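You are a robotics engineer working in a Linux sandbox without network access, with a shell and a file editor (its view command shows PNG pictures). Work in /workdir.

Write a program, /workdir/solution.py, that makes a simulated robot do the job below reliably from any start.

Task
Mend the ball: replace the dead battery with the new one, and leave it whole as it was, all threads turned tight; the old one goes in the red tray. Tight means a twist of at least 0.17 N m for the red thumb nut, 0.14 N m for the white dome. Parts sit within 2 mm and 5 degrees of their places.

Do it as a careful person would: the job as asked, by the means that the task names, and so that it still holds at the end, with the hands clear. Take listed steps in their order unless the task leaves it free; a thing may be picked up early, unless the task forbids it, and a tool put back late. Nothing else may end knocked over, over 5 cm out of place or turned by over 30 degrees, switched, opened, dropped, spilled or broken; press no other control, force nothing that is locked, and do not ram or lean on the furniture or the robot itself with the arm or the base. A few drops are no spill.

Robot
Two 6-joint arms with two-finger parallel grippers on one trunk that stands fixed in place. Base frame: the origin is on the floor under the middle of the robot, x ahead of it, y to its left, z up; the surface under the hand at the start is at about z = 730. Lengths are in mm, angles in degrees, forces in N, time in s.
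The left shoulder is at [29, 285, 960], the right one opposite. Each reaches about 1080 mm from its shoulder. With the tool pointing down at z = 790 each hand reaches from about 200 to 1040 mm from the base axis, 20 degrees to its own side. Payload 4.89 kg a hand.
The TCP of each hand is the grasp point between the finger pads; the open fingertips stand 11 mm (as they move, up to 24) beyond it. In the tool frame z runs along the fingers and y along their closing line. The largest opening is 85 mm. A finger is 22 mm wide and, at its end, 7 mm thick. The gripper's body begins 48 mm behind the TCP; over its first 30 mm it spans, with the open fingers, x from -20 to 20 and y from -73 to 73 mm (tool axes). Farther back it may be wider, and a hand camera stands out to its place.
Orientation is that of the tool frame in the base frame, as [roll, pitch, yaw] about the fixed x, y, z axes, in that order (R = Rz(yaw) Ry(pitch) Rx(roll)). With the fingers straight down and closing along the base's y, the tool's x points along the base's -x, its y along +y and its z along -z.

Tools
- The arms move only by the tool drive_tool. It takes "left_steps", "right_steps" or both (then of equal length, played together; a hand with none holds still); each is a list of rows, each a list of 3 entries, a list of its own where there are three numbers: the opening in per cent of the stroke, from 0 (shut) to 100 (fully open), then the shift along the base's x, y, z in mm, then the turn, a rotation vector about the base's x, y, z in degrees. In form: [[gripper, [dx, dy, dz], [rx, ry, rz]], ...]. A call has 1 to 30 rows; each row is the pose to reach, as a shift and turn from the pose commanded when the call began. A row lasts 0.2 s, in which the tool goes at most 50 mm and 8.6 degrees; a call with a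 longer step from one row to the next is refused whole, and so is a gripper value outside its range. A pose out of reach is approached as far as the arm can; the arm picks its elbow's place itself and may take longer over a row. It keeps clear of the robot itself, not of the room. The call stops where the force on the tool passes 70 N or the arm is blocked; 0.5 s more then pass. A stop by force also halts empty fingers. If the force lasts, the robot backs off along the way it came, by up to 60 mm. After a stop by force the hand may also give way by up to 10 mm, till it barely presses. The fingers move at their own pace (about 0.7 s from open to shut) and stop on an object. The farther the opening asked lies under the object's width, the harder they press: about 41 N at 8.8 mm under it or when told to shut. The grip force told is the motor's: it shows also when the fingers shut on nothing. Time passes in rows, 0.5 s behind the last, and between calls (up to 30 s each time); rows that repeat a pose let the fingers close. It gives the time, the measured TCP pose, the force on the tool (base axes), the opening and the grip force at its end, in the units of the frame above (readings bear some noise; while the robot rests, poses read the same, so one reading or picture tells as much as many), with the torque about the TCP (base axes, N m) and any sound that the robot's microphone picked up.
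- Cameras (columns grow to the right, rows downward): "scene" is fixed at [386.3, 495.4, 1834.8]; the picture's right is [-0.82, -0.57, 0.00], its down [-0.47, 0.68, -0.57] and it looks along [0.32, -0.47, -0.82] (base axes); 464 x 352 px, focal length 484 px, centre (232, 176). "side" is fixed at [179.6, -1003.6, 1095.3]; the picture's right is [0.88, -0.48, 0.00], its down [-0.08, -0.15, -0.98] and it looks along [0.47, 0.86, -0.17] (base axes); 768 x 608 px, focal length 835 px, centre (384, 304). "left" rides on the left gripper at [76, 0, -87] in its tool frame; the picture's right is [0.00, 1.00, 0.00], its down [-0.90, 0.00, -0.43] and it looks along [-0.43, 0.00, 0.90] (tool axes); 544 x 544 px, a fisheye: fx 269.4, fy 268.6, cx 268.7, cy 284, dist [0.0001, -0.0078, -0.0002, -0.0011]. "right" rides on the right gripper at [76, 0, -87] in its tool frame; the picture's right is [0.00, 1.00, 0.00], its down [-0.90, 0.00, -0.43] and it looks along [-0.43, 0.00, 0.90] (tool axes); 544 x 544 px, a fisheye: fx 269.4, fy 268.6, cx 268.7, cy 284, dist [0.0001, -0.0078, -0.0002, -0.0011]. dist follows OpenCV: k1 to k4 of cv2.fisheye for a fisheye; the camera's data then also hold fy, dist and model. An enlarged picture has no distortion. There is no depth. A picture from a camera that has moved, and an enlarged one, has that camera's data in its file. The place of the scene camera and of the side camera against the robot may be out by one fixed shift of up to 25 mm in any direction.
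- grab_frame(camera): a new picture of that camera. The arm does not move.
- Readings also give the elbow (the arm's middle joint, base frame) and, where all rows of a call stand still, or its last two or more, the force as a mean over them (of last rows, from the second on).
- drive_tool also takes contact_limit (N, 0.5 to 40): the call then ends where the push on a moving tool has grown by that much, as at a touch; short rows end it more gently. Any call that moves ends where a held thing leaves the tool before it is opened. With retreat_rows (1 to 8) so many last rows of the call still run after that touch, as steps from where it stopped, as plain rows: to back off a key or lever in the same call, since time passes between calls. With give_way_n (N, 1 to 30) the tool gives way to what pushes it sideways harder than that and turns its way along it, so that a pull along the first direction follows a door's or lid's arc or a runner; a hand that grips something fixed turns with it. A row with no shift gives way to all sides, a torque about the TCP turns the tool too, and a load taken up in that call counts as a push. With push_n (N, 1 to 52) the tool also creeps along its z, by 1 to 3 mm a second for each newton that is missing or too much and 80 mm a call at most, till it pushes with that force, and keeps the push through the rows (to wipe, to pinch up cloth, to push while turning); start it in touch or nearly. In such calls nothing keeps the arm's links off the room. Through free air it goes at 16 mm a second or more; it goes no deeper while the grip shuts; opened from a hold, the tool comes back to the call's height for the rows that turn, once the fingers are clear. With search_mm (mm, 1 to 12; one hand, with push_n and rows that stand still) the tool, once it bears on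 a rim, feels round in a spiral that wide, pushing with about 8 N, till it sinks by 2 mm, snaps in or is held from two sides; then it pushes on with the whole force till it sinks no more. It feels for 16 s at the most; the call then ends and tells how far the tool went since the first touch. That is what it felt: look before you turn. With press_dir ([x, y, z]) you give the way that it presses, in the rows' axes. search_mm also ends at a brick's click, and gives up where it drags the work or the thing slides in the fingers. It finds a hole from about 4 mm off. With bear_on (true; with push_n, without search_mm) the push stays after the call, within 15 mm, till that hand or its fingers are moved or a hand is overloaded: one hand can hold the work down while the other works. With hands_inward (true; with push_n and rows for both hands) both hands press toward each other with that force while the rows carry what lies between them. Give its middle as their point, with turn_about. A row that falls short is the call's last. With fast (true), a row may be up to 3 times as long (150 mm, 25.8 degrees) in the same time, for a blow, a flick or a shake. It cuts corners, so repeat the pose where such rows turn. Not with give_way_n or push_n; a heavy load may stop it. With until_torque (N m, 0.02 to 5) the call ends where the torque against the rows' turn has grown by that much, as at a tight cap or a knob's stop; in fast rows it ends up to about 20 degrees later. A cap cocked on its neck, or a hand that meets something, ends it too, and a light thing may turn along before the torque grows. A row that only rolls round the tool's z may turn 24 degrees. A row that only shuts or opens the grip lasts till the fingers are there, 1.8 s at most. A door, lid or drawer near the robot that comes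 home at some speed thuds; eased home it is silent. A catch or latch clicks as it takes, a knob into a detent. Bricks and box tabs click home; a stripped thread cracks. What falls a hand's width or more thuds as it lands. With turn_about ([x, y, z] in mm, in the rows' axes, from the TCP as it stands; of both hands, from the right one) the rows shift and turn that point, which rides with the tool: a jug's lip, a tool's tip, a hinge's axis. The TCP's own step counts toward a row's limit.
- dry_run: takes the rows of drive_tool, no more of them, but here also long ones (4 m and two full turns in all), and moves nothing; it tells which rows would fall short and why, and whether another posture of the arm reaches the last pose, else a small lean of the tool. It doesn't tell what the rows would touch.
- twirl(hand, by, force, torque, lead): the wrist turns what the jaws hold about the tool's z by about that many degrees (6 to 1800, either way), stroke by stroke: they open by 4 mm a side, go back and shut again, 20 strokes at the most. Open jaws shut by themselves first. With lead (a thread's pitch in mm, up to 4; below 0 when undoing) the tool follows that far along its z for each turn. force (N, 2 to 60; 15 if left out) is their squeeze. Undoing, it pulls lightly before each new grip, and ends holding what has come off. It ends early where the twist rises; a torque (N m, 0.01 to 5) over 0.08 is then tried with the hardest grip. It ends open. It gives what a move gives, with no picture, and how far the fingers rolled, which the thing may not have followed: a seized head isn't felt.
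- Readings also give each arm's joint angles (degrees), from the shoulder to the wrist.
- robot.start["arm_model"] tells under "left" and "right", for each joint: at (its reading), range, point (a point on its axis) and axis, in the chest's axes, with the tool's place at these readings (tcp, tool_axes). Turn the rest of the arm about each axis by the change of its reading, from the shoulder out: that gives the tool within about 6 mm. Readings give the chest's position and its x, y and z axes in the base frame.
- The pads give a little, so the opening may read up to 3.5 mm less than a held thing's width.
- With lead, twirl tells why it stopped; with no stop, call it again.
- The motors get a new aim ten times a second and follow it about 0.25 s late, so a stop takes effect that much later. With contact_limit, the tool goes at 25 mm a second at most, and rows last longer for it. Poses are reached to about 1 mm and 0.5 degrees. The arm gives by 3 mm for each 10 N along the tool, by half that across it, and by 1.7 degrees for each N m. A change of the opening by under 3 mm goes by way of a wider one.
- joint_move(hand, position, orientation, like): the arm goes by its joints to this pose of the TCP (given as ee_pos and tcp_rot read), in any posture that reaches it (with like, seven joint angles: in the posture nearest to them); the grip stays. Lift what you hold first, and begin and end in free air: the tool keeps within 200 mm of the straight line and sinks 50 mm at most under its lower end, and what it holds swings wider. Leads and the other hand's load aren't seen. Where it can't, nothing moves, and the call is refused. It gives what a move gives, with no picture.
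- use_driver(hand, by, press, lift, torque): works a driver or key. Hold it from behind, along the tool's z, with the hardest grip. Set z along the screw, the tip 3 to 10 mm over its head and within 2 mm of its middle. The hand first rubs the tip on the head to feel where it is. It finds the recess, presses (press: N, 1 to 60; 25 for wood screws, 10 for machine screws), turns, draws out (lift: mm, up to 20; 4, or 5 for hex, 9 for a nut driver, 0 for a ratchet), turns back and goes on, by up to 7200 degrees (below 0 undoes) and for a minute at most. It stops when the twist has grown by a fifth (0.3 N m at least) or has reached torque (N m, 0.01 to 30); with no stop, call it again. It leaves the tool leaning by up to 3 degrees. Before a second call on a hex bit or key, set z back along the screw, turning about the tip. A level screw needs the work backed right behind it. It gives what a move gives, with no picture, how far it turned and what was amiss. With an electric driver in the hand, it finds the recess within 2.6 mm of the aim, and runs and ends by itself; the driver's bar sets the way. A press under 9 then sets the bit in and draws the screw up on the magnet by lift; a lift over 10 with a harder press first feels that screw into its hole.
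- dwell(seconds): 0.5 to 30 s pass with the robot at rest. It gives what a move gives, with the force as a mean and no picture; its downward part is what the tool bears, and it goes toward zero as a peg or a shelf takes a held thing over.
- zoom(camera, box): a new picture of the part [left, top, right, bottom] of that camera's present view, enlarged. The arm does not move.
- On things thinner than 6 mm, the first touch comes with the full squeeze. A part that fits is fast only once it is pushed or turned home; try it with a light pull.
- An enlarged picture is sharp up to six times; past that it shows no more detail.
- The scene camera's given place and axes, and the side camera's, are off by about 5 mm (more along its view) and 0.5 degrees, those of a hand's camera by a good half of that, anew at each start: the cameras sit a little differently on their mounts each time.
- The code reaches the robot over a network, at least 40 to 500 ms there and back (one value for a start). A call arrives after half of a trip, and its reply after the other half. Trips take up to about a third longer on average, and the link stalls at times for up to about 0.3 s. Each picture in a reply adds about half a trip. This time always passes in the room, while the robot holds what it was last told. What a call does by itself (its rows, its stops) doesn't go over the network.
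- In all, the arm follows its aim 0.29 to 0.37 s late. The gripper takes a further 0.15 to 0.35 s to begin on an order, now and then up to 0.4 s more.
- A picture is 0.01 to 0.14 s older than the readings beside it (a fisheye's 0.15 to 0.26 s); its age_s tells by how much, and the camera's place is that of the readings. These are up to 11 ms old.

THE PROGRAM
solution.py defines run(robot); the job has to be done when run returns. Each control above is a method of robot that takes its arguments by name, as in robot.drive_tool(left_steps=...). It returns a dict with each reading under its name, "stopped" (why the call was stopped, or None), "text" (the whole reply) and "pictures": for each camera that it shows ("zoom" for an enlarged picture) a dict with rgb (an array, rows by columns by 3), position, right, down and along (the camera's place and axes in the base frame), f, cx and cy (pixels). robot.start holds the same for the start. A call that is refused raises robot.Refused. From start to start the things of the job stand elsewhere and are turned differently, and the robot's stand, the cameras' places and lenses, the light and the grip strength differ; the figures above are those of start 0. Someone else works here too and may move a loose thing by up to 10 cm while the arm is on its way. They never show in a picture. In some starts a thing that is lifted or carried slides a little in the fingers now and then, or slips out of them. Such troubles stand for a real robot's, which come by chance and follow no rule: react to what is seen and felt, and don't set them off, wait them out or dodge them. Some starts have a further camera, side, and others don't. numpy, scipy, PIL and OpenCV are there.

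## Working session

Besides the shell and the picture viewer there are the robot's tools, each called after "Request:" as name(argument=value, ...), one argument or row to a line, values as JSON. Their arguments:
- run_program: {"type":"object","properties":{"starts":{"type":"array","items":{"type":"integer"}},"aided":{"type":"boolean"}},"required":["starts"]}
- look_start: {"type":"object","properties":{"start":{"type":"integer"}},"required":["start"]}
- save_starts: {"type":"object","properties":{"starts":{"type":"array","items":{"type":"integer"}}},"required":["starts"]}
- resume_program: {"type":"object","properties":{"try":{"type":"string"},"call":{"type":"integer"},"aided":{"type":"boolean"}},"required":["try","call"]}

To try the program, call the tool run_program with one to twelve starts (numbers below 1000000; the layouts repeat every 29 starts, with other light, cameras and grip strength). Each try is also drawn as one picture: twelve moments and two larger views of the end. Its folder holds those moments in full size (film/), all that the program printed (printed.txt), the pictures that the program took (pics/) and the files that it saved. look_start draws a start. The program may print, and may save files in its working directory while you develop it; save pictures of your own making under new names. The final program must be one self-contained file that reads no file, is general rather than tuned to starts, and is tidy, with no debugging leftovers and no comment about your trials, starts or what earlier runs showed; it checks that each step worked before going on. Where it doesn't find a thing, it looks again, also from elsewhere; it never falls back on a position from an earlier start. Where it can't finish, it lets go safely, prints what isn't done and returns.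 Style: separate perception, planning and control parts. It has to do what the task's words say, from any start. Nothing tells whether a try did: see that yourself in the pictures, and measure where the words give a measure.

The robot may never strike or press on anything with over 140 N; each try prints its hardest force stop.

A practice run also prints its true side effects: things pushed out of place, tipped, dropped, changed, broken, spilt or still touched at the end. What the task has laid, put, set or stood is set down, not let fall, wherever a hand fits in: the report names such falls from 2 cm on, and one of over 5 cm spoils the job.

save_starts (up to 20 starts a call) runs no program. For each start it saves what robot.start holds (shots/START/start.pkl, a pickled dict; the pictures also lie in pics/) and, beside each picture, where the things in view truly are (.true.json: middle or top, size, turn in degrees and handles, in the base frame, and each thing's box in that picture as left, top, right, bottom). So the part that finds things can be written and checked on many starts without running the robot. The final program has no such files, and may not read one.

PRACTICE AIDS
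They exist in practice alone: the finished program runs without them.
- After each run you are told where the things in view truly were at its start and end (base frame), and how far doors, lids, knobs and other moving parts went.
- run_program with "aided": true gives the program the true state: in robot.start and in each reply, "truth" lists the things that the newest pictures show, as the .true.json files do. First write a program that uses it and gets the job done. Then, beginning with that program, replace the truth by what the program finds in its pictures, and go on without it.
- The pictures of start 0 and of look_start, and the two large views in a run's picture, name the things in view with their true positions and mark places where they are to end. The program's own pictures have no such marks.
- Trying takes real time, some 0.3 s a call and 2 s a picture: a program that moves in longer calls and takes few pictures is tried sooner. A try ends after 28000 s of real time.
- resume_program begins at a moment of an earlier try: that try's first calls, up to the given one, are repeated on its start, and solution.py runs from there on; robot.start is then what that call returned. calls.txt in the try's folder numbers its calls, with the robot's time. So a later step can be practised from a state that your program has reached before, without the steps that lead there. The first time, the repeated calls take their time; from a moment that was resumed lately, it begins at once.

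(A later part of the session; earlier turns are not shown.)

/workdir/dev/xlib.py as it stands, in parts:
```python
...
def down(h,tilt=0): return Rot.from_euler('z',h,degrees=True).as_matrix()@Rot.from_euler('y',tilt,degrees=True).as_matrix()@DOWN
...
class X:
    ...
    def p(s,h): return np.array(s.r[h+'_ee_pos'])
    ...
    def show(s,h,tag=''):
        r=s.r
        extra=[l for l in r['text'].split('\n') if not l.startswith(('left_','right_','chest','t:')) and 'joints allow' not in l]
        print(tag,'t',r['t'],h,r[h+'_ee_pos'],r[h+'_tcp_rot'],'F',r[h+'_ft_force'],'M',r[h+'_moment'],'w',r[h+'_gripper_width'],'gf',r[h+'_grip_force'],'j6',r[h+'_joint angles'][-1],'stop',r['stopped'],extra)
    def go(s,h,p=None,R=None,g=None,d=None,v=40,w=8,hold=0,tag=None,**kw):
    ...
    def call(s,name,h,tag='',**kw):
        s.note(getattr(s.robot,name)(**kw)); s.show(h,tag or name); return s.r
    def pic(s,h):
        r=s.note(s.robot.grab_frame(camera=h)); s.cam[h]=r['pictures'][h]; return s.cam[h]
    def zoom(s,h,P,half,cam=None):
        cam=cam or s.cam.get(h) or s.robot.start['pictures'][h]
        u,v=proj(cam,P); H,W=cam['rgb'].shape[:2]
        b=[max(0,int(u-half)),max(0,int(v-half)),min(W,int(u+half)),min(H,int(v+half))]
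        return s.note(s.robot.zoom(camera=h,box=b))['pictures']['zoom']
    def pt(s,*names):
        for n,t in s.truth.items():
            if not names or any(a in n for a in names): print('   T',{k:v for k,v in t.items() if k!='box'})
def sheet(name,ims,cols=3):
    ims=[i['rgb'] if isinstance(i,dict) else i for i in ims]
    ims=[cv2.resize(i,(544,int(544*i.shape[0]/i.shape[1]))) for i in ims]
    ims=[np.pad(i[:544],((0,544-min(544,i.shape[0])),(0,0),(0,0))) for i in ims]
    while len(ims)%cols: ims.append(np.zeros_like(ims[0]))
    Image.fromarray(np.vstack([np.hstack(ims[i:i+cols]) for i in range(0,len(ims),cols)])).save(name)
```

Request:
resume_program(
  try="005_start0",
  call=22,
  aided=true,
)

```text
start 0: the program ran to its end; ended at 129 s after 20 calls; force stops 0; side effects: none; picture: runs/006_start0/film.png
truly, at the start (base frame, mm): new battery middle [765.0, 148.0, 744.0], turned 143.0 degrees; white dome middle [821.0, -10.0, 836.0], turned -90.0 degrees; ball scrap top [821.0, -190.0, 734.0], turned -90.0 degrees; blue blade fuse middle [610.0, -418.0, 749.0], turned 0.0 degrees; grey terminal plug middle [662.0, -418.0, 748.0], turned -90.0 degrees; plug-in relay middle [718.0, -418.0, 752.0], turned 0.0 degrees; round buzzer middle [664.0, -472.0, 749.0], turned -90.0 degrees; green terminal plug middle [608.0, -472.0, 748.0], turned -90.0 degrees; kitting plate middle [691.0, -445.0, 738.0], turned -90.0 degrees; red blade fuse middle [718.0, -472.0, 749.0], turned 0.0 degrees; radio controller middle [773.0, -445.0, 747.0], turned -90.0 degrees; red tray middle [821.0, -190.0, 744.0], turned -90.0 degrees; ball robot middle [821.0, -10.0, 790.0], turned -90.0 degrees; blue plug middle [651.0, 369.0, 736.0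], turned 90.0 degrees; yellow plug middle [696.0, 359.0, 736.0], turned 90.0 degrees
truly, at the end (base frame, mm): new battery middle [765.0, 148.0, 744.0], turned 143.0 degrees; electronics deck middle [821.0, -10.0, 828.0], turned -89.0 degrees; red thumb nut middle [821.0, -10.0, 842.0], turned -89.0 degrees; white dome middle [681.0, -150.0, 767.0], turned -88.0 degrees; dead battery middle [793.0, -11.0, 805.0], turned -89.0 degrees; ball scrap top [821.0, -190.0, 734.0], turned -90.0 degrees; ball robot middle [821.0, -10.0, 790.0], turned -89.0 degrees; red tray middle [821.0, -190.0, 744.0], turned -90.0 degrees; ball robot leaflet middle [1026.0, -14.0, 863.0], turned -91.0 degrees; green plug middle [786.0, 363.0, 736.0], turned 90.0 degrees; yellow plug middle [696.0, 359.0, 736.0], turned 90.0 degrees; grey plug middle [741.0, 374.0, 736.0], turned -90.0 degrees; blue plug middle [651.0, 369.0, 736.0], turned 90.0 degrees; plug-in relay middle [718.0, -418.0, 752.0], turned 0.0 degrees; grey terminal plug middle [662.0, -418.0, 748.0], turned -90.0 degrees; radio controller middle [773.0, -445.0, 747.0], turned -90.0 degrees
0, 758.0]}
   T {'name': 'green plug', 'centre': [786.0, 363.0, 736.0], 'size': [12.0, 12.0, 46.0], 'yaw': 90.0, 'tilt': 90, 'foot_top_z': [730.0, 742.0]}
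   T {'name': 'yellow plug', 'centre': [696.0, 359.0, 736.0], 'size': [12.0, 12.0, 46.0], 'yaw': 90.0, 'tilt': 90, 'foot_top_z': [730.0, 742.0]}
   T {'name': 'blue plug', 'centre': [651.0, 369.0, 736.0], 'size': [12.0, 12.0, 46.0], 'yaw': 90.0, 'tilt': 90, 'foot_top_z': [730.0, 742.0]}
   T {'name': 'grey plug', 'centre': [741.0, 374.0, 736.0], 'size': [12.0, 12.0, 44.0], 'yaw': -90.0, 'tilt': 90, 'foot_top_z': [730.0, 742.0]}
   T {'name': 'plug-in relay', 'centre': [718.0, -418.0, 752.0], 'size': [22.0, 15.0, 28.0], 'yaw': 0.0, 'tilt': 0, 'foot_top_z': [738.0, 766.0]}
   T {'name': 'grey terminal plug', 'centre': [662.0, -418.0, 748.0], 'size': [22.0, 13.0, 19.0], 'yaw': -90.0, 'tilt': 0, 'foot_top_z': [739.0, 758.0]}
   T {'name': 'blue blade fuse', 'centre': [610.0, -418.0, 749.0], 'size': [5.0, 19.0, 19.0], 'yaw': 0.0, 'tilt': 0, 'foot_top_z': [739.0, 758.0]}
   T {'name': 'kitting plate', 'centre': [691.0, -445.0, 738.0], 'size': [104.0, 220.0, 16.0], 'yaw': -90.0, 'tilt': 0, 'foot_top_z': [730.0, 746.0]}
   T {'name': 'radio controller', 'centre': [773.0, -445.0, 747.0], 'size': [52.0, 29.0, 13.0], 'yaw': -90.0, 'tilt': 0, 'foot_top_z': [740.0, 753.0]}
   T {'name': 'round buzzer', 'centre': [664.0, -472.0, 749.0], 'size': [22.0, 22.0, 17.0], 'yaw': -90.0, 'tilt': 0, 'foot_top_z': [740.0, 757.0]}
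   T {'name': 'red blade fuse', 'centre': [718.0, -472.0, 749.0], 'size': [5.0, 19.0, 19.0], 'yaw': 0.0, 'tilt': 0, 'foot_top_z': [739.0, 758.0]}
   T {'name': 'green terminal plug', 'centre': [608.0, -472.0, 748.0], 'size': [12.0, 13.0, 19.0], 'yaw': -90.0, 'tilt': 0, 'foot_top_z': [739.0, 758.0]}
   T {'name': 'electronics deck', 'centre': [821.0, -10.0, 828.0], 'size': [87.0, 76.0, 16.0], 'yaw': -89.0, 'tilt': 0, 'foot_top_z': [820.0, 836.0]}
   T {'name': 'red thumb nut', 'centre': [821.0, -10.0, 842.0], 'size': [25.0, 24.0, 12.0], 'yaw': -89.0, 'tilt': 0, 'foot_top_z': [836.0, 848.0]}
   T {'name': 'dead battery', 'centre': [793.0, -11.0, 805.0], 'size': [63.0, 16.0, 28.0], 'yaw': -89.0, 'tilt': 0, 'foot_top_z': [791.0, 819.0]}
above t 123.0 right [870.9, -13.0, 899.5] [179.8, 0.3, -179.8] F [0.4, -0.3, -0.2] M [0.02, 0.04, 0.02] w 85.4 gf 0.0 j6 17.9 stop None []
above t 127.6 right [761.7, -10.1, 861.9] [179.9, 30.1, 179.7] F [0.6, 0.2, 0.6] M [-0.01, 0.01, 0.0] w 85.4 gf 0.0 j6 21.7 stop None []
```

```bash
cd /workdir; grep -v "^   T" runs/006_start0/printed.txt | cut -c1-170; tail -22 runs/006_start0/calls.txt | tr '\n' ';'
```

```text
lift t 101.0 right [821.5, -11.7, 907.1] [-179.7, 0.0, -10.5] F [0.2, 0.1, -1.3] M [-0.02, -0.02, -0.02] w 31.9 gf 40.7 j6 -150.3 stop None []
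lift t 103.2 right [820.3, -11.1, 967.1] [-179.7, 0.0, -10.5] F [0.4, 0.3, -0.7] M [0.02, 0.01, -0.01] w 31.9 gf 41.4 j6 -150.3 stop None []
over t 107.1 right [680.7, -150.3, 964.0] [179.8, 0.1, -89.8] F [-0.1, -0.2, 0.0] M [-0.02, 0.0, 0.02] w 31.9 gf 40.6 j6 -78.2 stop None []
over t 110.5 right [680.0, -148.4, 825.7] [-179.9, -0.2, 180.0] F [-0.1, 0.5, -0.6] M [0.0, 0.02, -0.03] w 31.9 gf 40.6 j6 12.2 stop None []
set t 113.8 right [680.6, -149.6, 814.2] [179.9, 0.1, -179.8] F [-0.8, 0.3, 0.0] M [-0.02, 0.05, -0.01] w 31.9 gf 41.3 j6 11.9 stop stopped in row 12 (right hand): the fo
above t 119.7 right [817.1, -7.5, 899.2] [-179.8, -0.3, 179.7] F [0.3, -0.8, 0.5] M [0.03, 0.02, 0.0] w 85.4 gf 0.0 j6 20.0 stop None []
above t 123.0 right [870.9, -13.0, 899.5] [179.8, 0.3, -179.8] F [0.4, -0.3, -0.2] M [0.02, 0.04, 0.02] w 85.4 gf 0.0 j6 17.9 stop None []
above t 127.6 right [761.7, -10.1, 861.9] [179.9, 30.1, 179.7] F [0.6, 0.2, 0.6] M [-0.01, 0.01, 0.0] w 85.4 gf 0.0 j6 21.7 stop None []
21 89.4 s grab_frame;22 99.0 s twirl;23 101.0 s drive_tool;24 103.2 s drive_tool;25 103.7 s grab_frame;26 107.1 s drive_tool;27 110.5 s drive_tool;28 113.8 s drive_tool;29 115.9 s drive_tool;30 117.6 s drive_tool;31 119.7 s drive_tool;32 120.1 s grab_frame;33 120.7 s zoom;34 121.3 s zoom;35 123.0 s drive_tool;36 123.5 s grab_frame;37 124.1 s zoom;38 124.7 s grab_frame;39 125.2 s zoom;40 127.6 s drive_tool;41 127.9 s grab_frame;42 128.5 s zoom;
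```

View /workdir/runs/006_start0/s.png

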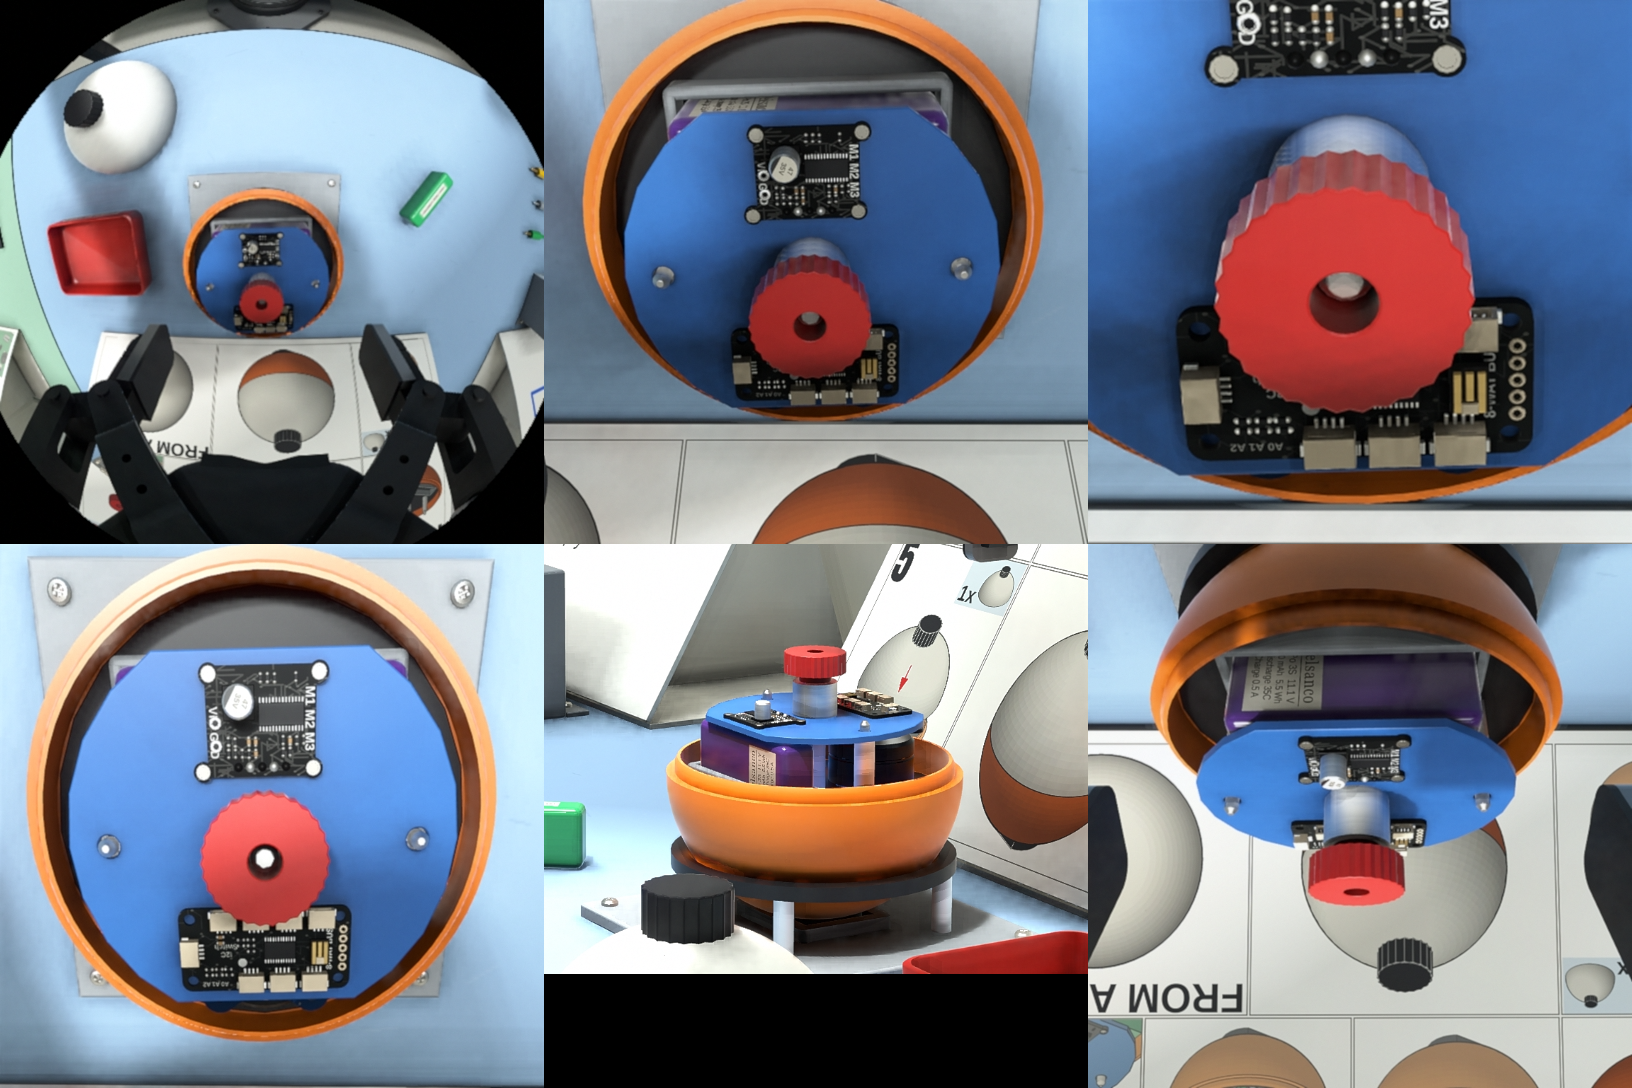

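```bash
cd /workdir/dev; cat >> xlib.py <<'E'
def fine(x,h,p,R,tag=None,n=2):
    x.go(h,p,R,hold=2,v=30)
    for i in range(n):
        if np.linalg.norm(x.p(h)-p)<0.4: break
        x.go(h,p,R,hold=2)
    if tag: x.show(h,tag)
E
cat > e3.py <<'E'
def run(robot):
    x=X(robot); h='right'; B=np.array([821,-10,0.])
    x.g[h]=45
    fine(x,h,B+[0,0,900],down(0),'above')
    fine(x,h,B+[0,0,862.5],down(0),'nut')
    x.go(h,g=0,hold=1,tag='grip')
    x.pic(h); ims=[x.zoom(h,B+[0,0,840],60)]
    for i in range(5):
        r=x.call('twirl',h,hand=h,by=-720,force=30,lead=-1.0)
        x.pic(h); x.pt('nut','ball robot','deck')
        if r[h+'_grip_force']>3: break
    ims+=[x.zoom(h,B+[0,0,845],60)]
    x.go(h,d=[0,0,15],v=3,tag='lift')
    x.go(h,d=[0,0,30],v=15,hold=2,tag='lift')
    x.pic(h); x.pt('nut','deck');ims+=[x.zoom(h,B+[0,0,845],90)]
    x.go(h,[690,-20,905],down(90),hold=2)
    fine(x,h,np.array([690,-20,770]),down(0),'over')
    x.go(h,d=[0,0,-20],v=1.5,contact_limit=4,tag='set')
    x.go(h,g=45,hold=1)
    x.go(h,d=[0,0,130],hold=2)
    fine(x,h,B+[0,0,900],down(0),'above')
    x.pic(h); x.pt('nut','deck');ims+=[x.zoom(h,B+[0,0,830],60)]
    x.g[h]=40
    fine(x,h,B+[0,0,848.5],down(0),'hub')
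    x.go(h,g=0,hold=1,tag='grip')
    x.pic(h); ims+=[x.zoom(h,B+[0,0,825],120)]
    x.go(h,d=[0,0,30],v=3,tag='lift')
    x.go(h,d=[0,0,20],v=15,hold=2,tag='lift')
    x.pic(h); x.pt('deck');ims+=[x.zoom(h,B+[0,0,875],120)]
    x.go(h,[680,80,900],down(0),hold=2)
    fine(x,h,np.array([680,80,772]),down(0),'over')
    x.go(h,d=[0,0,-20],v=1.5,contact_limit=4,tag='set')
    x.go(h,g=40,hold=1)
    x.go(h,d=[0,0,130],hold=2)
    x.g[h]=100
    fine(x,h,B+[40,0,880],down(0),'above')
    ims+=[x.pic(h)]; x.pt('deck','nut','batt');ims+=[x.zoom(h,B+[0,0,810],100)]
    ims+=[x.zoom('side',B+[0,0,810],60,cam=x.pic('side'))]
    sheet('s.png',ims)
E
cat xlib.py e3.py > ../solution.py
```

```text
(no output)
```

Request:
resume_program(
  try="006_start0",
  call=31,
  aided=true,
)

```text
start 0: the program ran to its end; ended at 410 s after 56 calls; force stops 0; side effects: none; picture: runs/007_start0/film.png
truly, at the start (base frame, mm): new battery middle [765.0, 148.0, 744.0], turned 143.0 degrees; white dome middle [821.0, -10.0, 836.0], turned -90.0 degrees; ball scrap top [821.0, -190.0, 734.0], turned -90.0 degrees; blue blade fuse middle [610.0, -418.0, 749.0], turned 0.0 degrees; grey terminal plug middle [662.0, -418.0, 748.0], turned -90.0 degrees; plug-in relay middle [718.0, -418.0, 752.0], turned 0.0 degrees; round buzzer middle [664.0, -472.0, 749.0], turned -90.0 degrees; green terminal plug middle [608.0, -472.0, 748.0], turned -90.0 degrees; kitting plate middle [691.0, -445.0, 738.0], turned -90.0 degrees; red blade fuse middle [718.0, -472.0, 749.0], turned 0.0 degrees; radio controller middle [773.0, -445.0, 747.0], turned -90.0 degrees; red tray middle [821.0, -190.0, 744.0], turned -90.0 degrees; ball robot middle [821.0, -10.0, 790.0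], turned -90.0 degrees; blue plug middle [651.0, 369.0, 736.0], turned 90.0 degrees; yellow plug middle [696.0, 359.0, 736.0], turned 90.0 degrees
truly, at the end (base frame, mm): new battery middle [765.0, 148.0, 744.0], turned 143.0 degrees; electronics deck middle [682.0, 81.0, 738.0], turned -88.0 degrees; red thumb nut middle [690.0, -19.0, 736.0], turned -88.0 degrees; white dome middle [681.0, -150.0, 767.0], turned -88.0 degrees; dead battery middle [793.0, -11.0, 805.0], turned -88.0 degrees; ball scrap top [821.0, -190.0, 734.0], turned -90.0 degrees; ball robot middle [821.0, -10.0, 790.0], turned -89.0 degrees; ball robot leaflet middle [1026.0, -14.0, 863.0], turned -91.0 degrees; red tray middle [821.0, -190.0, 744.0], turned -90.0 degrees; green plug middle [786.0, 363.0, 736.0], turned 90.0 degrees; blue plug middle [651.0, 369.0, 736.0], turned 90.0 degrees; grey plug middle [741.0, 374.0, 736.0], turned -90.0 degrees; yellow plug middle [696.0, 359.0, 736.0], turned 90.0 degrees
far along as the tool got"]
above t 370.4 right [821.4, -10.1, 900.6] [179.7, -0.2, 180.0] F [-0.1, -0.3, -0.1] M [0.01, -0.02, -0.03] w 38.9 gf 0.0 j6 19.3 stop None []
   T {'name': 'electronics deck', 'centre': [821.0, -11.0, 828.0], 'size': [87.0, 76.0, 16.0], 'yaw': -89.0, 'tilt': 0, 'foot_top_z': [820.0, 836.0]}
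   T {'name': 'red thumb nut', 'centre': [690.0, -19.0, 736.0], 'size': [25.0, 24.0, 12.0], 'yaw': -88.0, 'tilt': 0, 'foot_top_z': [730.0, 742.0]}
hub t 376.8 right [820.6, -10.6, 848.6] [180.0, -0.5, 180.0] F [-0.5, 0.1, -0.5] M [0.02, -0.01, 0.0] w 34.2 gf 0.0 j6 19.3 stop None []
grip t 378.8 right [820.7, -10.6, 848.6] [179.9, -0.5, 180.0] F [0.1, 0.2, 0.2] M [-0.01, 0.01, -0.01] w 17.9 gf 41.0 j6 19.3 stop None []
lift t 383.3 right [820.9, -10.1, 879.1] [180.0, -0.5, 180.0] F [0.7, -1.1, -1.1] M [0.01, -0.02, -0.01] w 17.9 gf 40.6 j6 19.4 stop None []
lift t 385.1 right [820.1, -10.8, 898.8] [179.9, -0.5, 180.0] F [0.2, 0.3, -0.8] M [-0.02, -0.01, 0.0] w 17.9 gf 40.8 j6 19.3 stop None []
   T {'name': 'electronics deck', 'centre': [820.0, -11.0, 878.0], 'size': [87.0, 76.0, 16.0], 'yaw': -89.0, 'tilt': 0, 'foot_top_z': [870.0, 886.0]}
over t 394.6 right [681.4, 80.1, 771.7] [-179.9, 0.1, 180.0] F [0.7, -0.6, -0.2] M [0.03, 0.02, -0.02] w 17.9 gf 40.9 j6 29.3 stop None []
set t 397.9 right [681.9, 80.7, 759.0] [180.0, -0.1, -180.0] F [0.6, -0.3, -0.1] M [0.01, 0.02, 0.01] w 17.9 gf 40.7 j6 29.2 stop stopped in row 12 (right hand): the force on the tool changed by as much as was asked; the commanded pose now lies on the row's line, as far along as the tool got ["stopped in row 12 (right hand): the force on the tool changed by as much as was asked; the commanded pose now lies on the row's line, as far along as the tool got"]
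above t 408.0 right [860.9, -10.1, 880.7] [-179.7, 0.0, 180.0] F [-0.7, -0.2, 0.4] M [-0.03, -0.02, 0.02] w 85.4 gf 0.1 j6 18.6 stop None []
   T {'name': 'new battery', 'centre': [765.0, 148.0, 744.0], 'size': [63.0, 16.0, 28.0], 'yaw': 143.0, 'tilt': 0, 'foot_top_z': [730.0, 758.0]}
   T {'name': 'electronics deck', 'centre': [682.0, 81.0, 738.0], 'size': [87.0, 76.0, 16.0], 'yaw': -88.0, 'tilt': 0, 'foot_top_z': [730.0, 746.0]}
   T {'name': 'red thumb nut', 'centre': [690.0, -19.0, 736.0], 'size': [25.0, 24.0, 12.0], 'yaw': -88.0, 'tilt': 0, 'foot_top_z': [730.0, 742.0]}
   T {'name': 'dead battery', 'centre': [793.0, -11.0, 805.0], 'size': [63.0, 16.0, 28.0], 'yaw': -88.0, 'tilt': 0, 'foot_top_z': [791.0, 819.0]}
```

```bash
cd /workdir; head -18 runs/007_start0/printed.txt | cut -c1-260; tail -56 runs/007_start0/calls.txt | tr '\n' ';'
```

```text
above t 125.1 right [821.4, -10.2, 900.0] [-179.9, -0.1, -179.9] F [-0.2, 0.0, 0.2] M [0.0, 0.0, 0.0] w 38.3 gf 0.0 j6 19.3 stop None []
nut t 130.1 right [820.9, -9.6, 862.5] [-180.0, -0.1, -179.9] F [0.0, 0.1, 0.0] M [0.02, 0.02, 0.01] w 38.3 gf 0.1 j6 19.3 stop None []
grip t 132.1 right [820.9, -9.8, 862.7] [-179.9, -0.1, -179.9] F [-0.3, -1.1, 0.1] M [0.02, 0.0, -0.02] w 24.8 gf 41.1 j6 19.3 stop None []
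twirl t 201.1 right [821.6, -9.9, 865.1] [-179.5, 0.4, 179.5] F [0.3, -0.4, -0.5] M [-0.01, -0.01, 0.0] w 37.5 gf 0.1 j6 20.0 stop None ['fingers rolled: -720.0', 'strokes: 6']
   T {'name': 'ball robot', 'centre': [821.0, -10.0, 790.0], 'size': [120.0, 120.0, 108.0], 'yaw': -89.0, 'tilt': 0, 'foot_top_z': [736.0, 844.0]}
   T {'name': 'ball robot leaflet', 'centre': [1026.0, -14.0, 863.0], 'size': [420.0, 193.0, 265.0], 'yaw': -91.0, 'tilt': 0, 'foot_top_z': [730.0, 995.0]}
   T {'name': 'electronics deck', 'centre': [821.0, -10.0, 828.0], 'size': [87.0, 76.0, 16.0], 'yaw': -88.0, 'tilt': 0, 'foot_top_z': [820.0, 836.0]}
   T {'name': 'red thumb nut', 'centre': [821.0, -10.0, 844.0], 'size': [25.0, 24.0, 12.0], 'yaw': -89.0, 'tilt': 0, 'foot_top_z': [838.0, 850.0]}
twirl t 272.1 right [821.7, -9.8, 867.5] [-179.4, 0.3, 179.7] F [0.5, 0.4, 0.6] M [0.01, 0.03, -0.01] w 37.5 gf 0.0 j6 19.9 stop None ['fingers rolled: -720.0', 'strokes: 6']
   T {'name': 'ball robot', 'centre': [821.0, -10.0, 790.0], 'size': [120.0, 120.0, 108.0], 'yaw': -89.0, 'tilt': 0, 'foot_top_z': [736.0, 844.0]}
   T {'name': 'ball robot leaflet', 'centre': [1026.0, -14.0, 863.0], 'size': [420.0, 193.0, 265.0], 'yaw': -91.0, 'tilt': 0, 'foot_top_z': [730.0, 995.0]}
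   T {'name': 'electronics deck', 'centre': [821.0, -11.0, 828.0], 'size': [87.0, 76.0, 16.0], 'yaw': -89.0, 'tilt': 0, 'foot_top_z': [820.0, 836.0]}
   T {'name': 'red thumb nut', 'centre': [821.0, -10.0, 846.0], 'size': [25.0, 24.0, 12.0], 'yaw': -89.0, 'tilt': 0, 'foot_top_z': [840.0, 852.0]}
twirl t 339.9 right [820.9, -9.9, 875.3] [-179.5, 0.2, 179.5] F [0.6, -0.2, 0.1] M [-0.01, -0.01, 0.02] w 24.8 gf 41.0 j6 20.0 stop it has come off its thread and is still held ['fingers rolled: -720.0', 'strokes: 6', 'stopped: it has come off its thread and i
   T {'name': 'ball robot', 'centre': [821.0, -10.0, 790.0], 'size': [120.0, 120.0, 108.0], 'yaw': -89.0, 'tilt': 0, 'foot_top_z': [736.0, 844.0]}
   T {'name': 'ball robot leaflet', 'centre': [1026.0, -14.0, 863.0], 'size': [420.0, 193.0, 265.0], 'yaw': -91.0, 'tilt': 0, 'foot_top_z': [730.0, 995.0]}
   T {'name': 'electronics deck', 'centre': [821.0, -11.0, 828.0], 'size': [87.0, 76.0, 16.0], 'yaw': -89.0, 'tilt': 0, 'foot_top_z': [820.0, 836.0]}
   T {'name': 'red thumb nut', 'centre': [821.0, -10.0, 853.0], 'size': [25.0, 24.0, 12.0], 'yaw': -88.0, 'tilt': 0, 'foot_top_z': [847.0, 859.0]}
32 121.9 s drive_tool;33 123.5 s drive_tool;34 125.1 s drive_tool;35 126.9 s drive_tool;36 128.5 s drive_tool;37 130.1 s drive_tool;38 132.1 s drive_tool;39 132.5 s grab_frame;40 133.1 s zoom;41 201.1 s twirl;42 201.6 s grab_frame;43 272.1 s twirl;44 272.5 s grab_frame;45 339.9 s twirl;46 340.4 s grab_frame;47 341.1 s zoom;48 343.3 s drive_tool;49 345.1 s drive_tool;50 345.5 s grab_frame;51 346.0 s zoom;52 350.1 s drive_tool;53 353.9 s drive_tool;54 355.6 s drive_tool;55 357.2 s drive_tool;56 360.6 s drive_tool;57 362.6 s drive_tool;58 364.8 s drive_tool;59 367.2 s drive_tool;60 368.8 s drive_tool;61 370.4 s drive_tool;62 370.8 s grab_frame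;63 371.5 s zoom;64 373.6 s drive_tool;65 375.2 s drive_tool;66 376.8 s drive_tool;67 378.8 s drive_tool;68 379.3 s grab_frame;69 380.0 s zoom;70 383.3 s drive_tool;71 385.1 s drive_tool;72 385.5 s grab_frame;73 386.2 s zoom;74 388.8 s drive_tool;75 391.2 s drive_tool;76 392.8 s drive_tool;77 394.6 s drive_tool;78 397.9 s drive_tool;79 399.7 s drive_tool;80 401.9 s drive_tool;81 404.8 s drive_tool;82 406.4 s drive_tool;83 408.0 s drive_tool;84 408.3 s grab_frame;85 408.9 s zoom;86 409.5 s grab_frame;87 410.1 s zoom;
```

View /workdir/runs/007_start0/s.png

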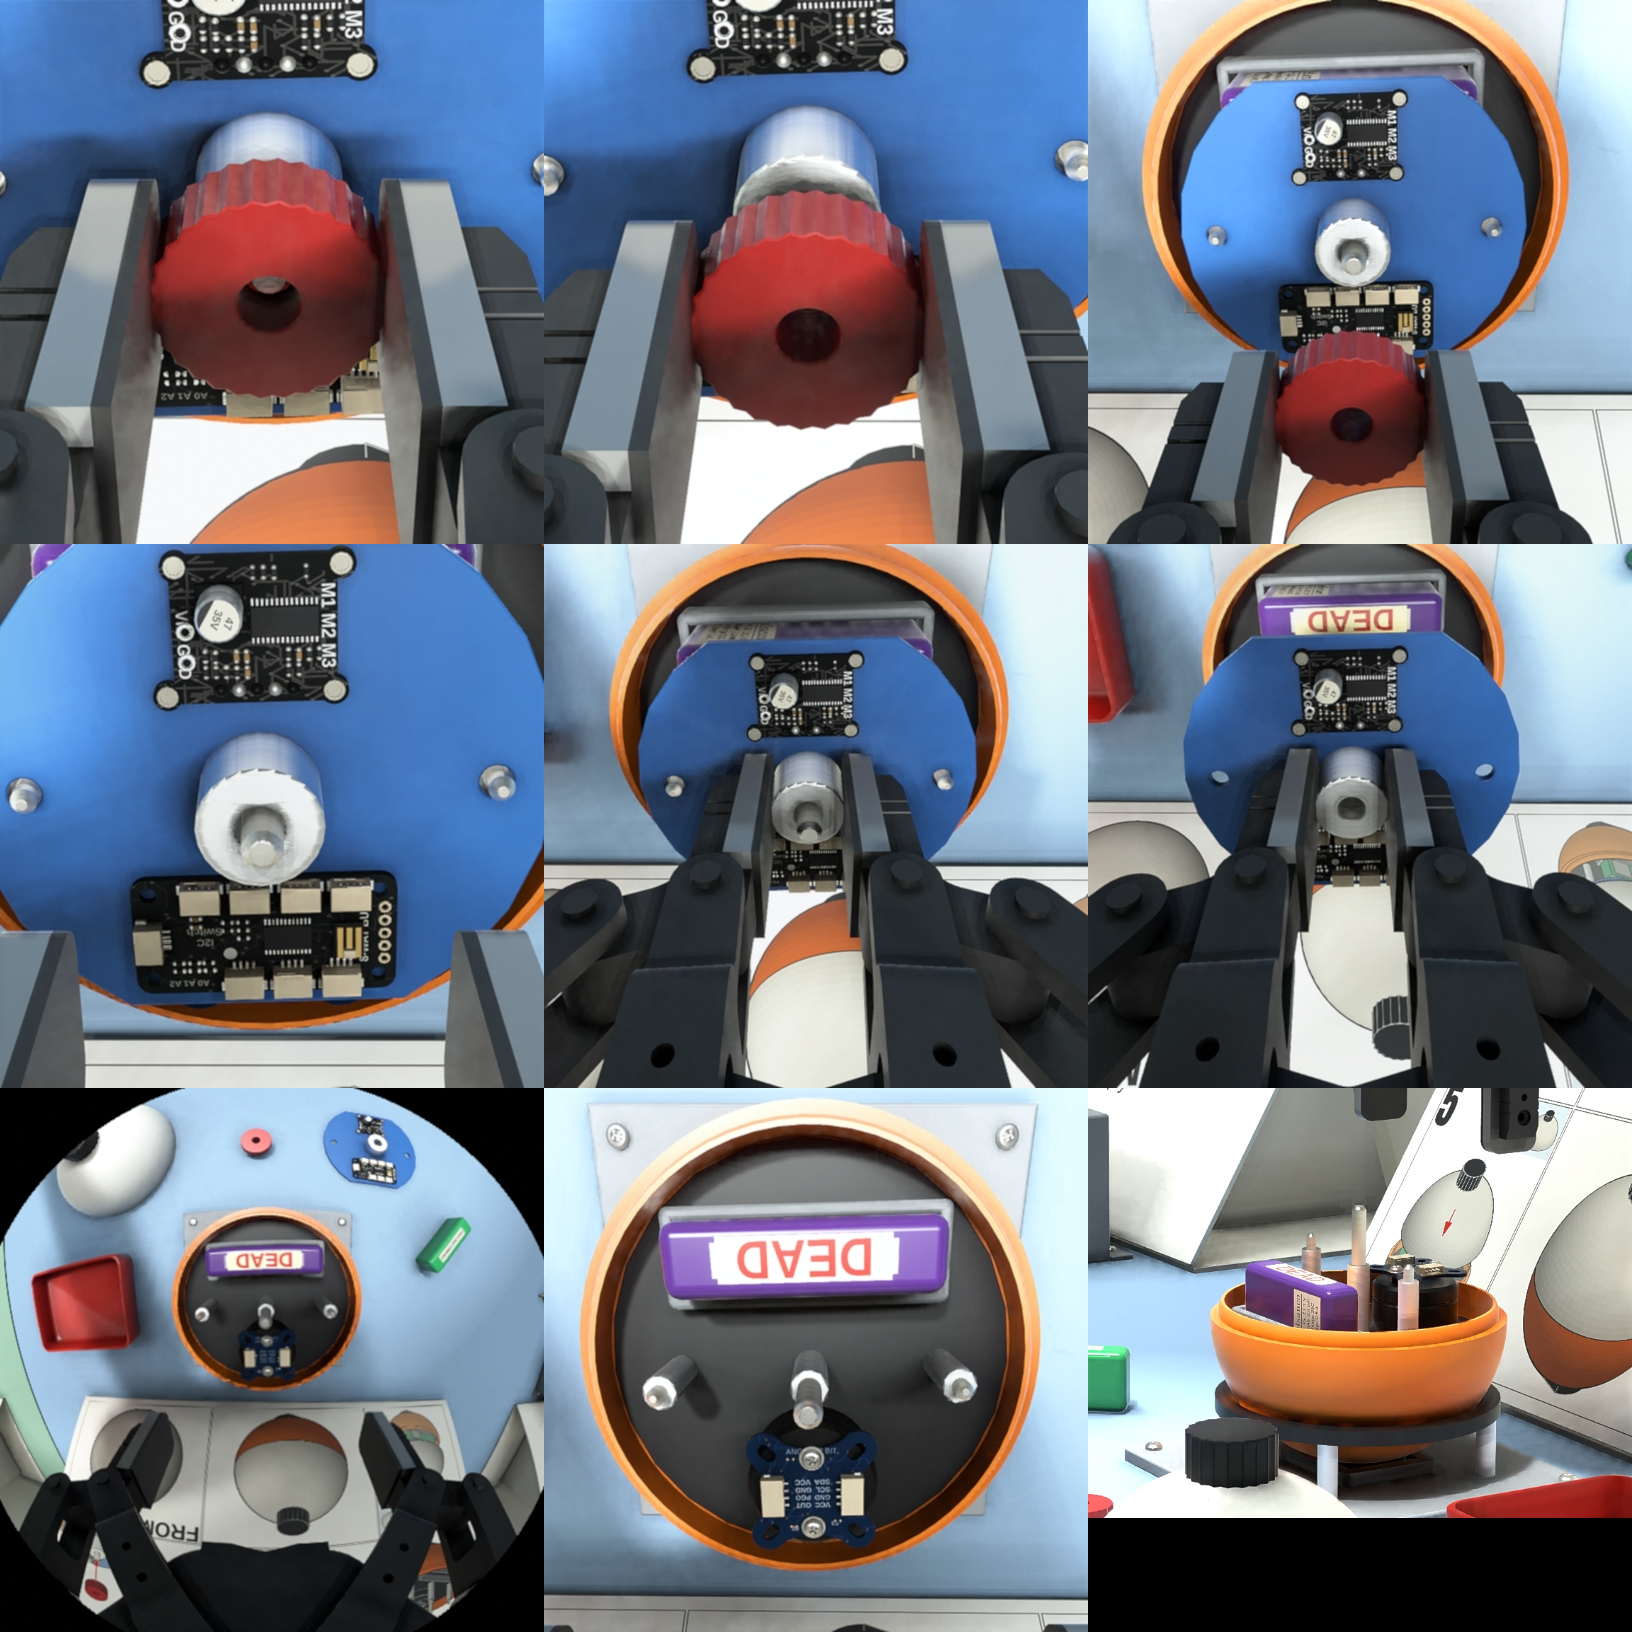

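```bash
cd /workdir/dev; cat > e4.py <<'E'
def run(robot):
    x=X(robot); h='right'; B=np.array([821,-10,0.]); C=np.array([793,-10.7,0.])
    x.g[h]=29
    fine(x,h,C+[0,0,885],down(91.5),'above')
    x.go(h,d=[0,0,-53],v=3,contact_limit=5,tag='down')
    x.pic(h); ims=[x.zoom(h,C+[0,0,815],110)]
    ims+=[x.zoom('side',B+[0,0,830],60,cam=x.pic('side'))]
    x.go(h,g=0,hold=1,tag='grip')
    for i in range(4): x.go(h,d=[0,0,2],hold=2,tag='lift')
    x.go(h,d=[0,0,30],v=4,tag='lift')
    x.go(h,d=[0,0,30],v=15,hold=2,tag='lift')
    x.pic(h); x.pt('dead');ims+=[x.zoom(h,C+[0,0,875],120)]
    x.go(h,[821,-190,900],down(90),hold=2)
    fine(x,h,np.array([821,-190,790]),down(90),'over')
    x.go(h,d=[0,0,-25],v=1.5,contact_limit=4,tag='set')
    x.go(h,g=35,hold=1)
    x.go(h,d=[0,0,110],hold=2)
    x.g[h]=100
    fine(x,h,C+[76,0,880],down(0),'above')
    x.pic(h); x.pt('batt');ims+=[x.zoom(h,C+[0,0,800],70)]
    fine(x,h,C+[0,0,880],down(0),'above')
    x.pic(h); ims+=[x.zoom(h,C+[0,0,800],60)]
    fine(x,h,C+[0,0,880],down(90),'above')
    x.pic(h); ims+=[x.zoom(h,C+[0,0,800],60)]
    sheet('s.png',ims)
E
cat xlib.py e4.py > ../solution.py
```

```text
(no output)
```

Request:
resume_program(
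  try="007_start0",
  call=83,
  aided=true,
)

```text
start 0: the program ran to its end; ended at 473 s after 38 calls; force stops 0; side effects: none; picture: runs/008_start0/film.png
truly, at the start (base frame, mm): new battery middle [765.0, 148.0, 744.0], turned 143.0 degrees; white dome middle [821.0, -10.0, 836.0], turned -90.0 degrees; ball scrap top [821.0, -190.0, 734.0], turned -90.0 degrees; blue blade fuse middle [610.0, -418.0, 749.0], turned 0.0 degrees; grey terminal plug middle [662.0, -418.0, 748.0], turned -90.0 degrees; plug-in relay middle [718.0, -418.0, 752.0], turned 0.0 degrees; round buzzer middle [664.0, -472.0, 749.0], turned -90.0 degrees; green terminal plug middle [608.0, -472.0, 748.0], turned -90.0 degrees; kitting plate middle [691.0, -445.0, 738.0], turned -90.0 degrees; red blade fuse middle [718.0, -472.0, 749.0], turned 0.0 degrees; radio controller middle [773.0, -445.0, 747.0], turned -90.0 degrees; red tray middle [821.0, -190.0, 744.0], turned -90.0 degrees; ball robot middle [821.0, -10.0, 790.0], turned -90.0 degrees; blue plug middle [651.0, 369.0, 736.0], turned 90.0 degrees; yellow plug middle [696.0, 359.0, 736.0], turned 90.0 degrees
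truly, at the end (base frame, mm): new battery middle [765.0, 148.0, 744.0], turned 143.0 degrees; electronics deck middle [682.0, 81.0, 738.0], turned -88.0 degrees; red thumb nut middle [690.0, -19.0, 736.0], turned -88.0 degrees; white dome middle [681.0, -150.0, 767.0], turned -88.0 degrees; dead battery middle [821.0, -189.0, 748.0], turned -90.0 degrees; ball scrap top [821.0, -190.0, 734.0], turned -90.0 degrees; ball robot middle [821.0, -10.0, 790.0], turned -89.0 degrees; red tray middle [821.0, -190.0, 744.0], turned -90.0 degrees; ball robot leaflet middle [1026.0, -14.0, 863.0], turned -91.0 degrees; green plug middle [786.0, 363.0, 736.0], turned 90.0 degrees; yellow plug middle [696.0, 359.0, 736.0], turned 90.0 degrees; grey plug middle [741.0, 374.0, 736.0], turned -90.0 degrees; blue plug middle [651.0, 369.0, 736.0], turned 90.0 degrees; plug-in relay middle [718.0, -418.0, 752.0], turned 0.0 degrees; grey terminal plug middle [662.0, -418.0, 748.0], turned -90.0 degrees
0.01, -0.01, 0.01] w 24.0 gf 0.0 j6 -71.6 stop None []
grip t 423.8 right [793.1, -11.7, 833.0] [-179.8, 0.3, -88.4] F [-0.3, -0.2, 0.2] M [0.0, 0.01, 0.02] w 16.0 gf 40.5 j6 -71.7 stop None []
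lift t 425.5 right [793.0, -11.7, 834.6] [-179.8, 0.2, -88.4] F [0.0, 0.6, 0.1] M [-0.01, 0.03, -0.01] w 16.0 gf 41.0 j6 -71.7 stop None []
lift t 427.1 right [792.8, -11.7, 836.7] [-179.8, 0.2, -88.4] F [0.1, 0.1, -1.2] M [0.0, 0.02, -0.01] w 16.0 gf 41.4 j6 -71.7 stop None []
lift t 428.7 right [792.6, -10.8, 838.5] [-179.8, 0.2, -88.5] F [0.1, -0.9, -0.5] M [-0.03, -0.02, -0.03] w 16.0 gf 40.3 j6 -71.6 stop None []
lift t 430.3 right [792.6, -10.8, 840.2] [-179.8, 0.3, -88.4] F [0.2, -0.4, 0.8] M [0.0, 0.02, -0.02] w 16.0 gf 41.1 j6 -71.6 stop None []
lift t 432.9 right [793.1, -10.7, 871.1] [-179.8, 0.3, -88.4] F [0.0, -0.1, 0.0] M [-0.01, 0.01, 0.03] w 16.0 gf 40.5 j6 -71.6 stop None []
lift t 434.8 right [791.7, -11.5, 901.1] [-179.8, 0.2, -88.4] F [0.4, 0.1, 0.0] M [-0.02, 0.05, 0.02] w 16.0 gf 41.0 j6 -71.6 stop None []
   T {'name': 'dead battery', 'centre': [792.0, -11.0, 873.0], 'size': [63.0, 16.0, 28.0], 'yaw': -88.0, 'tilt': 0, 'foot_top_z': [859.0, 887.0]}
over t 444.0 right [820.5, -189.1, 789.6] [-179.7, 0.2, -90.3] F [-0.3, 0.0, 0.6] M [-0.02, -0.04, -0.02] w 16.0 gf 40.3 j6 -82.6 stop None []
set t 447.3 right [821.0, -189.0, 778.2] [-179.7, 0.3, -90.3] F [-0.5, -0.7, 2.1] M [0.02, 0.01, 0.01] w 16.0 gf 40.8 j6 -82.6 stop stopped in row 11 (right hand): the force on the tool changed by as much as was asked; the commanded pose now lies on the row's line, as far along as the tool got ["stopped in row 11 (right hand): the force on the tool changed by as much as was asked; the commanded pose now lies on the row's line, as far along as the tool got"]
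above t 457.0 right [869.3, -10.8, 880.0] [-179.9, 0.1, -179.9] F [0.3, 0.1, 0.1] M [0.03, -0.01, 0.03] w 85.2 gf 0.0 j6 18.2 stop None []
   T {'name': 'new battery', 'centre': [765.0, 148.0, 744.0], 'size': [63.0, 16.0, 28.0], 'yaw': 143.0, 'tilt': 0, 'foot_top_z': [730.0, 758.0]}
   T {'name': 'dead battery', 'centre': [821.0, -189.0, 748.0], 'size': [63.0, 16.0, 28.0], 'yaw': -90.0, 'tilt': 0, 'foot_top_z': [734.0, 762.0]}
above t 463.4 right [793.0, -10.6, 879.6] [-179.9, 0.0, -179.9] F [-0.3, -0.1, -0.3] M [-0.01, 0.01, -0.02] w 85.2 gf 0.1 j6 19.9 stop None []
above t 472.0 right [792.6, -10.7, 880.7] [-180.0, 0.0, -89.9] F [0.0, 0.7, -0.2] M [0.01, -0.05, -0.02] w 85.2 gf 0.0 j6 -70.1 stop None []
```

```bash
cd /workdir; head -2 runs/008_start0/printed.txt | cut -c1-260; tail -38 runs/008_start0/calls.txt | tr '\n' ';'
```

```text
above t 415.0 right [793.2, -9.8, 885.3] [179.8, 0.0, -88.4] F [-0.2, 0.0, 0.2] M [0.0, 0.0, 0.0] w 24.7 gf 0.0 j6 -71.5 stop None []
down t 419.6 right [792.2, -10.8, 832.6] [-179.8, 0.2, -88.4] F [-1.0, 0.4, -0.4] M [-0.01, -0.01, 0.01] w 24.0 gf 0.0 j6 -71.6 stop None []
84 411.8 s drive_tool;85 413.4 s drive_tool;86 415.0 s drive_tool;87 419.6 s drive_tool;88 420.0 s grab_frame;89 420.6 s zoom;90 421.1 s grab_frame;91 421.8 s zoom;92 423.8 s drive_tool;93 425.5 s drive_tool;94 427.1 s drive_tool;95 428.7 s drive_tool;96 430.3 s drive_tool;97 432.9 s drive_tool;98 434.8 s drive_tool;99 435.2 s grab_frame;100 435.9 s zoom;101 438.6 s drive_tool;102 440.8 s drive_tool;103 442.4 s drive_tool;104 444.0 s drive_tool;105 447.3 s drive_tool;106 449.3 s drive_tool;107 451.4 s drive_tool;108 455.3 s drive_tool;109 457.0 s drive_tool;110 457.5 s grab_frame;111 458.0 s zoom;112 460.2 s drive_tool;113 461.8 s drive_tool;114 463.4 s drive_tool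;115 463.8 s grab_frame;116 464.4 s zoom;117 468.5 s drive_tool;118 470.2 s drive_tool;119 472.0 s drive_tool;120 472.4 s grab_frame;121 473.0 s zoom;
```

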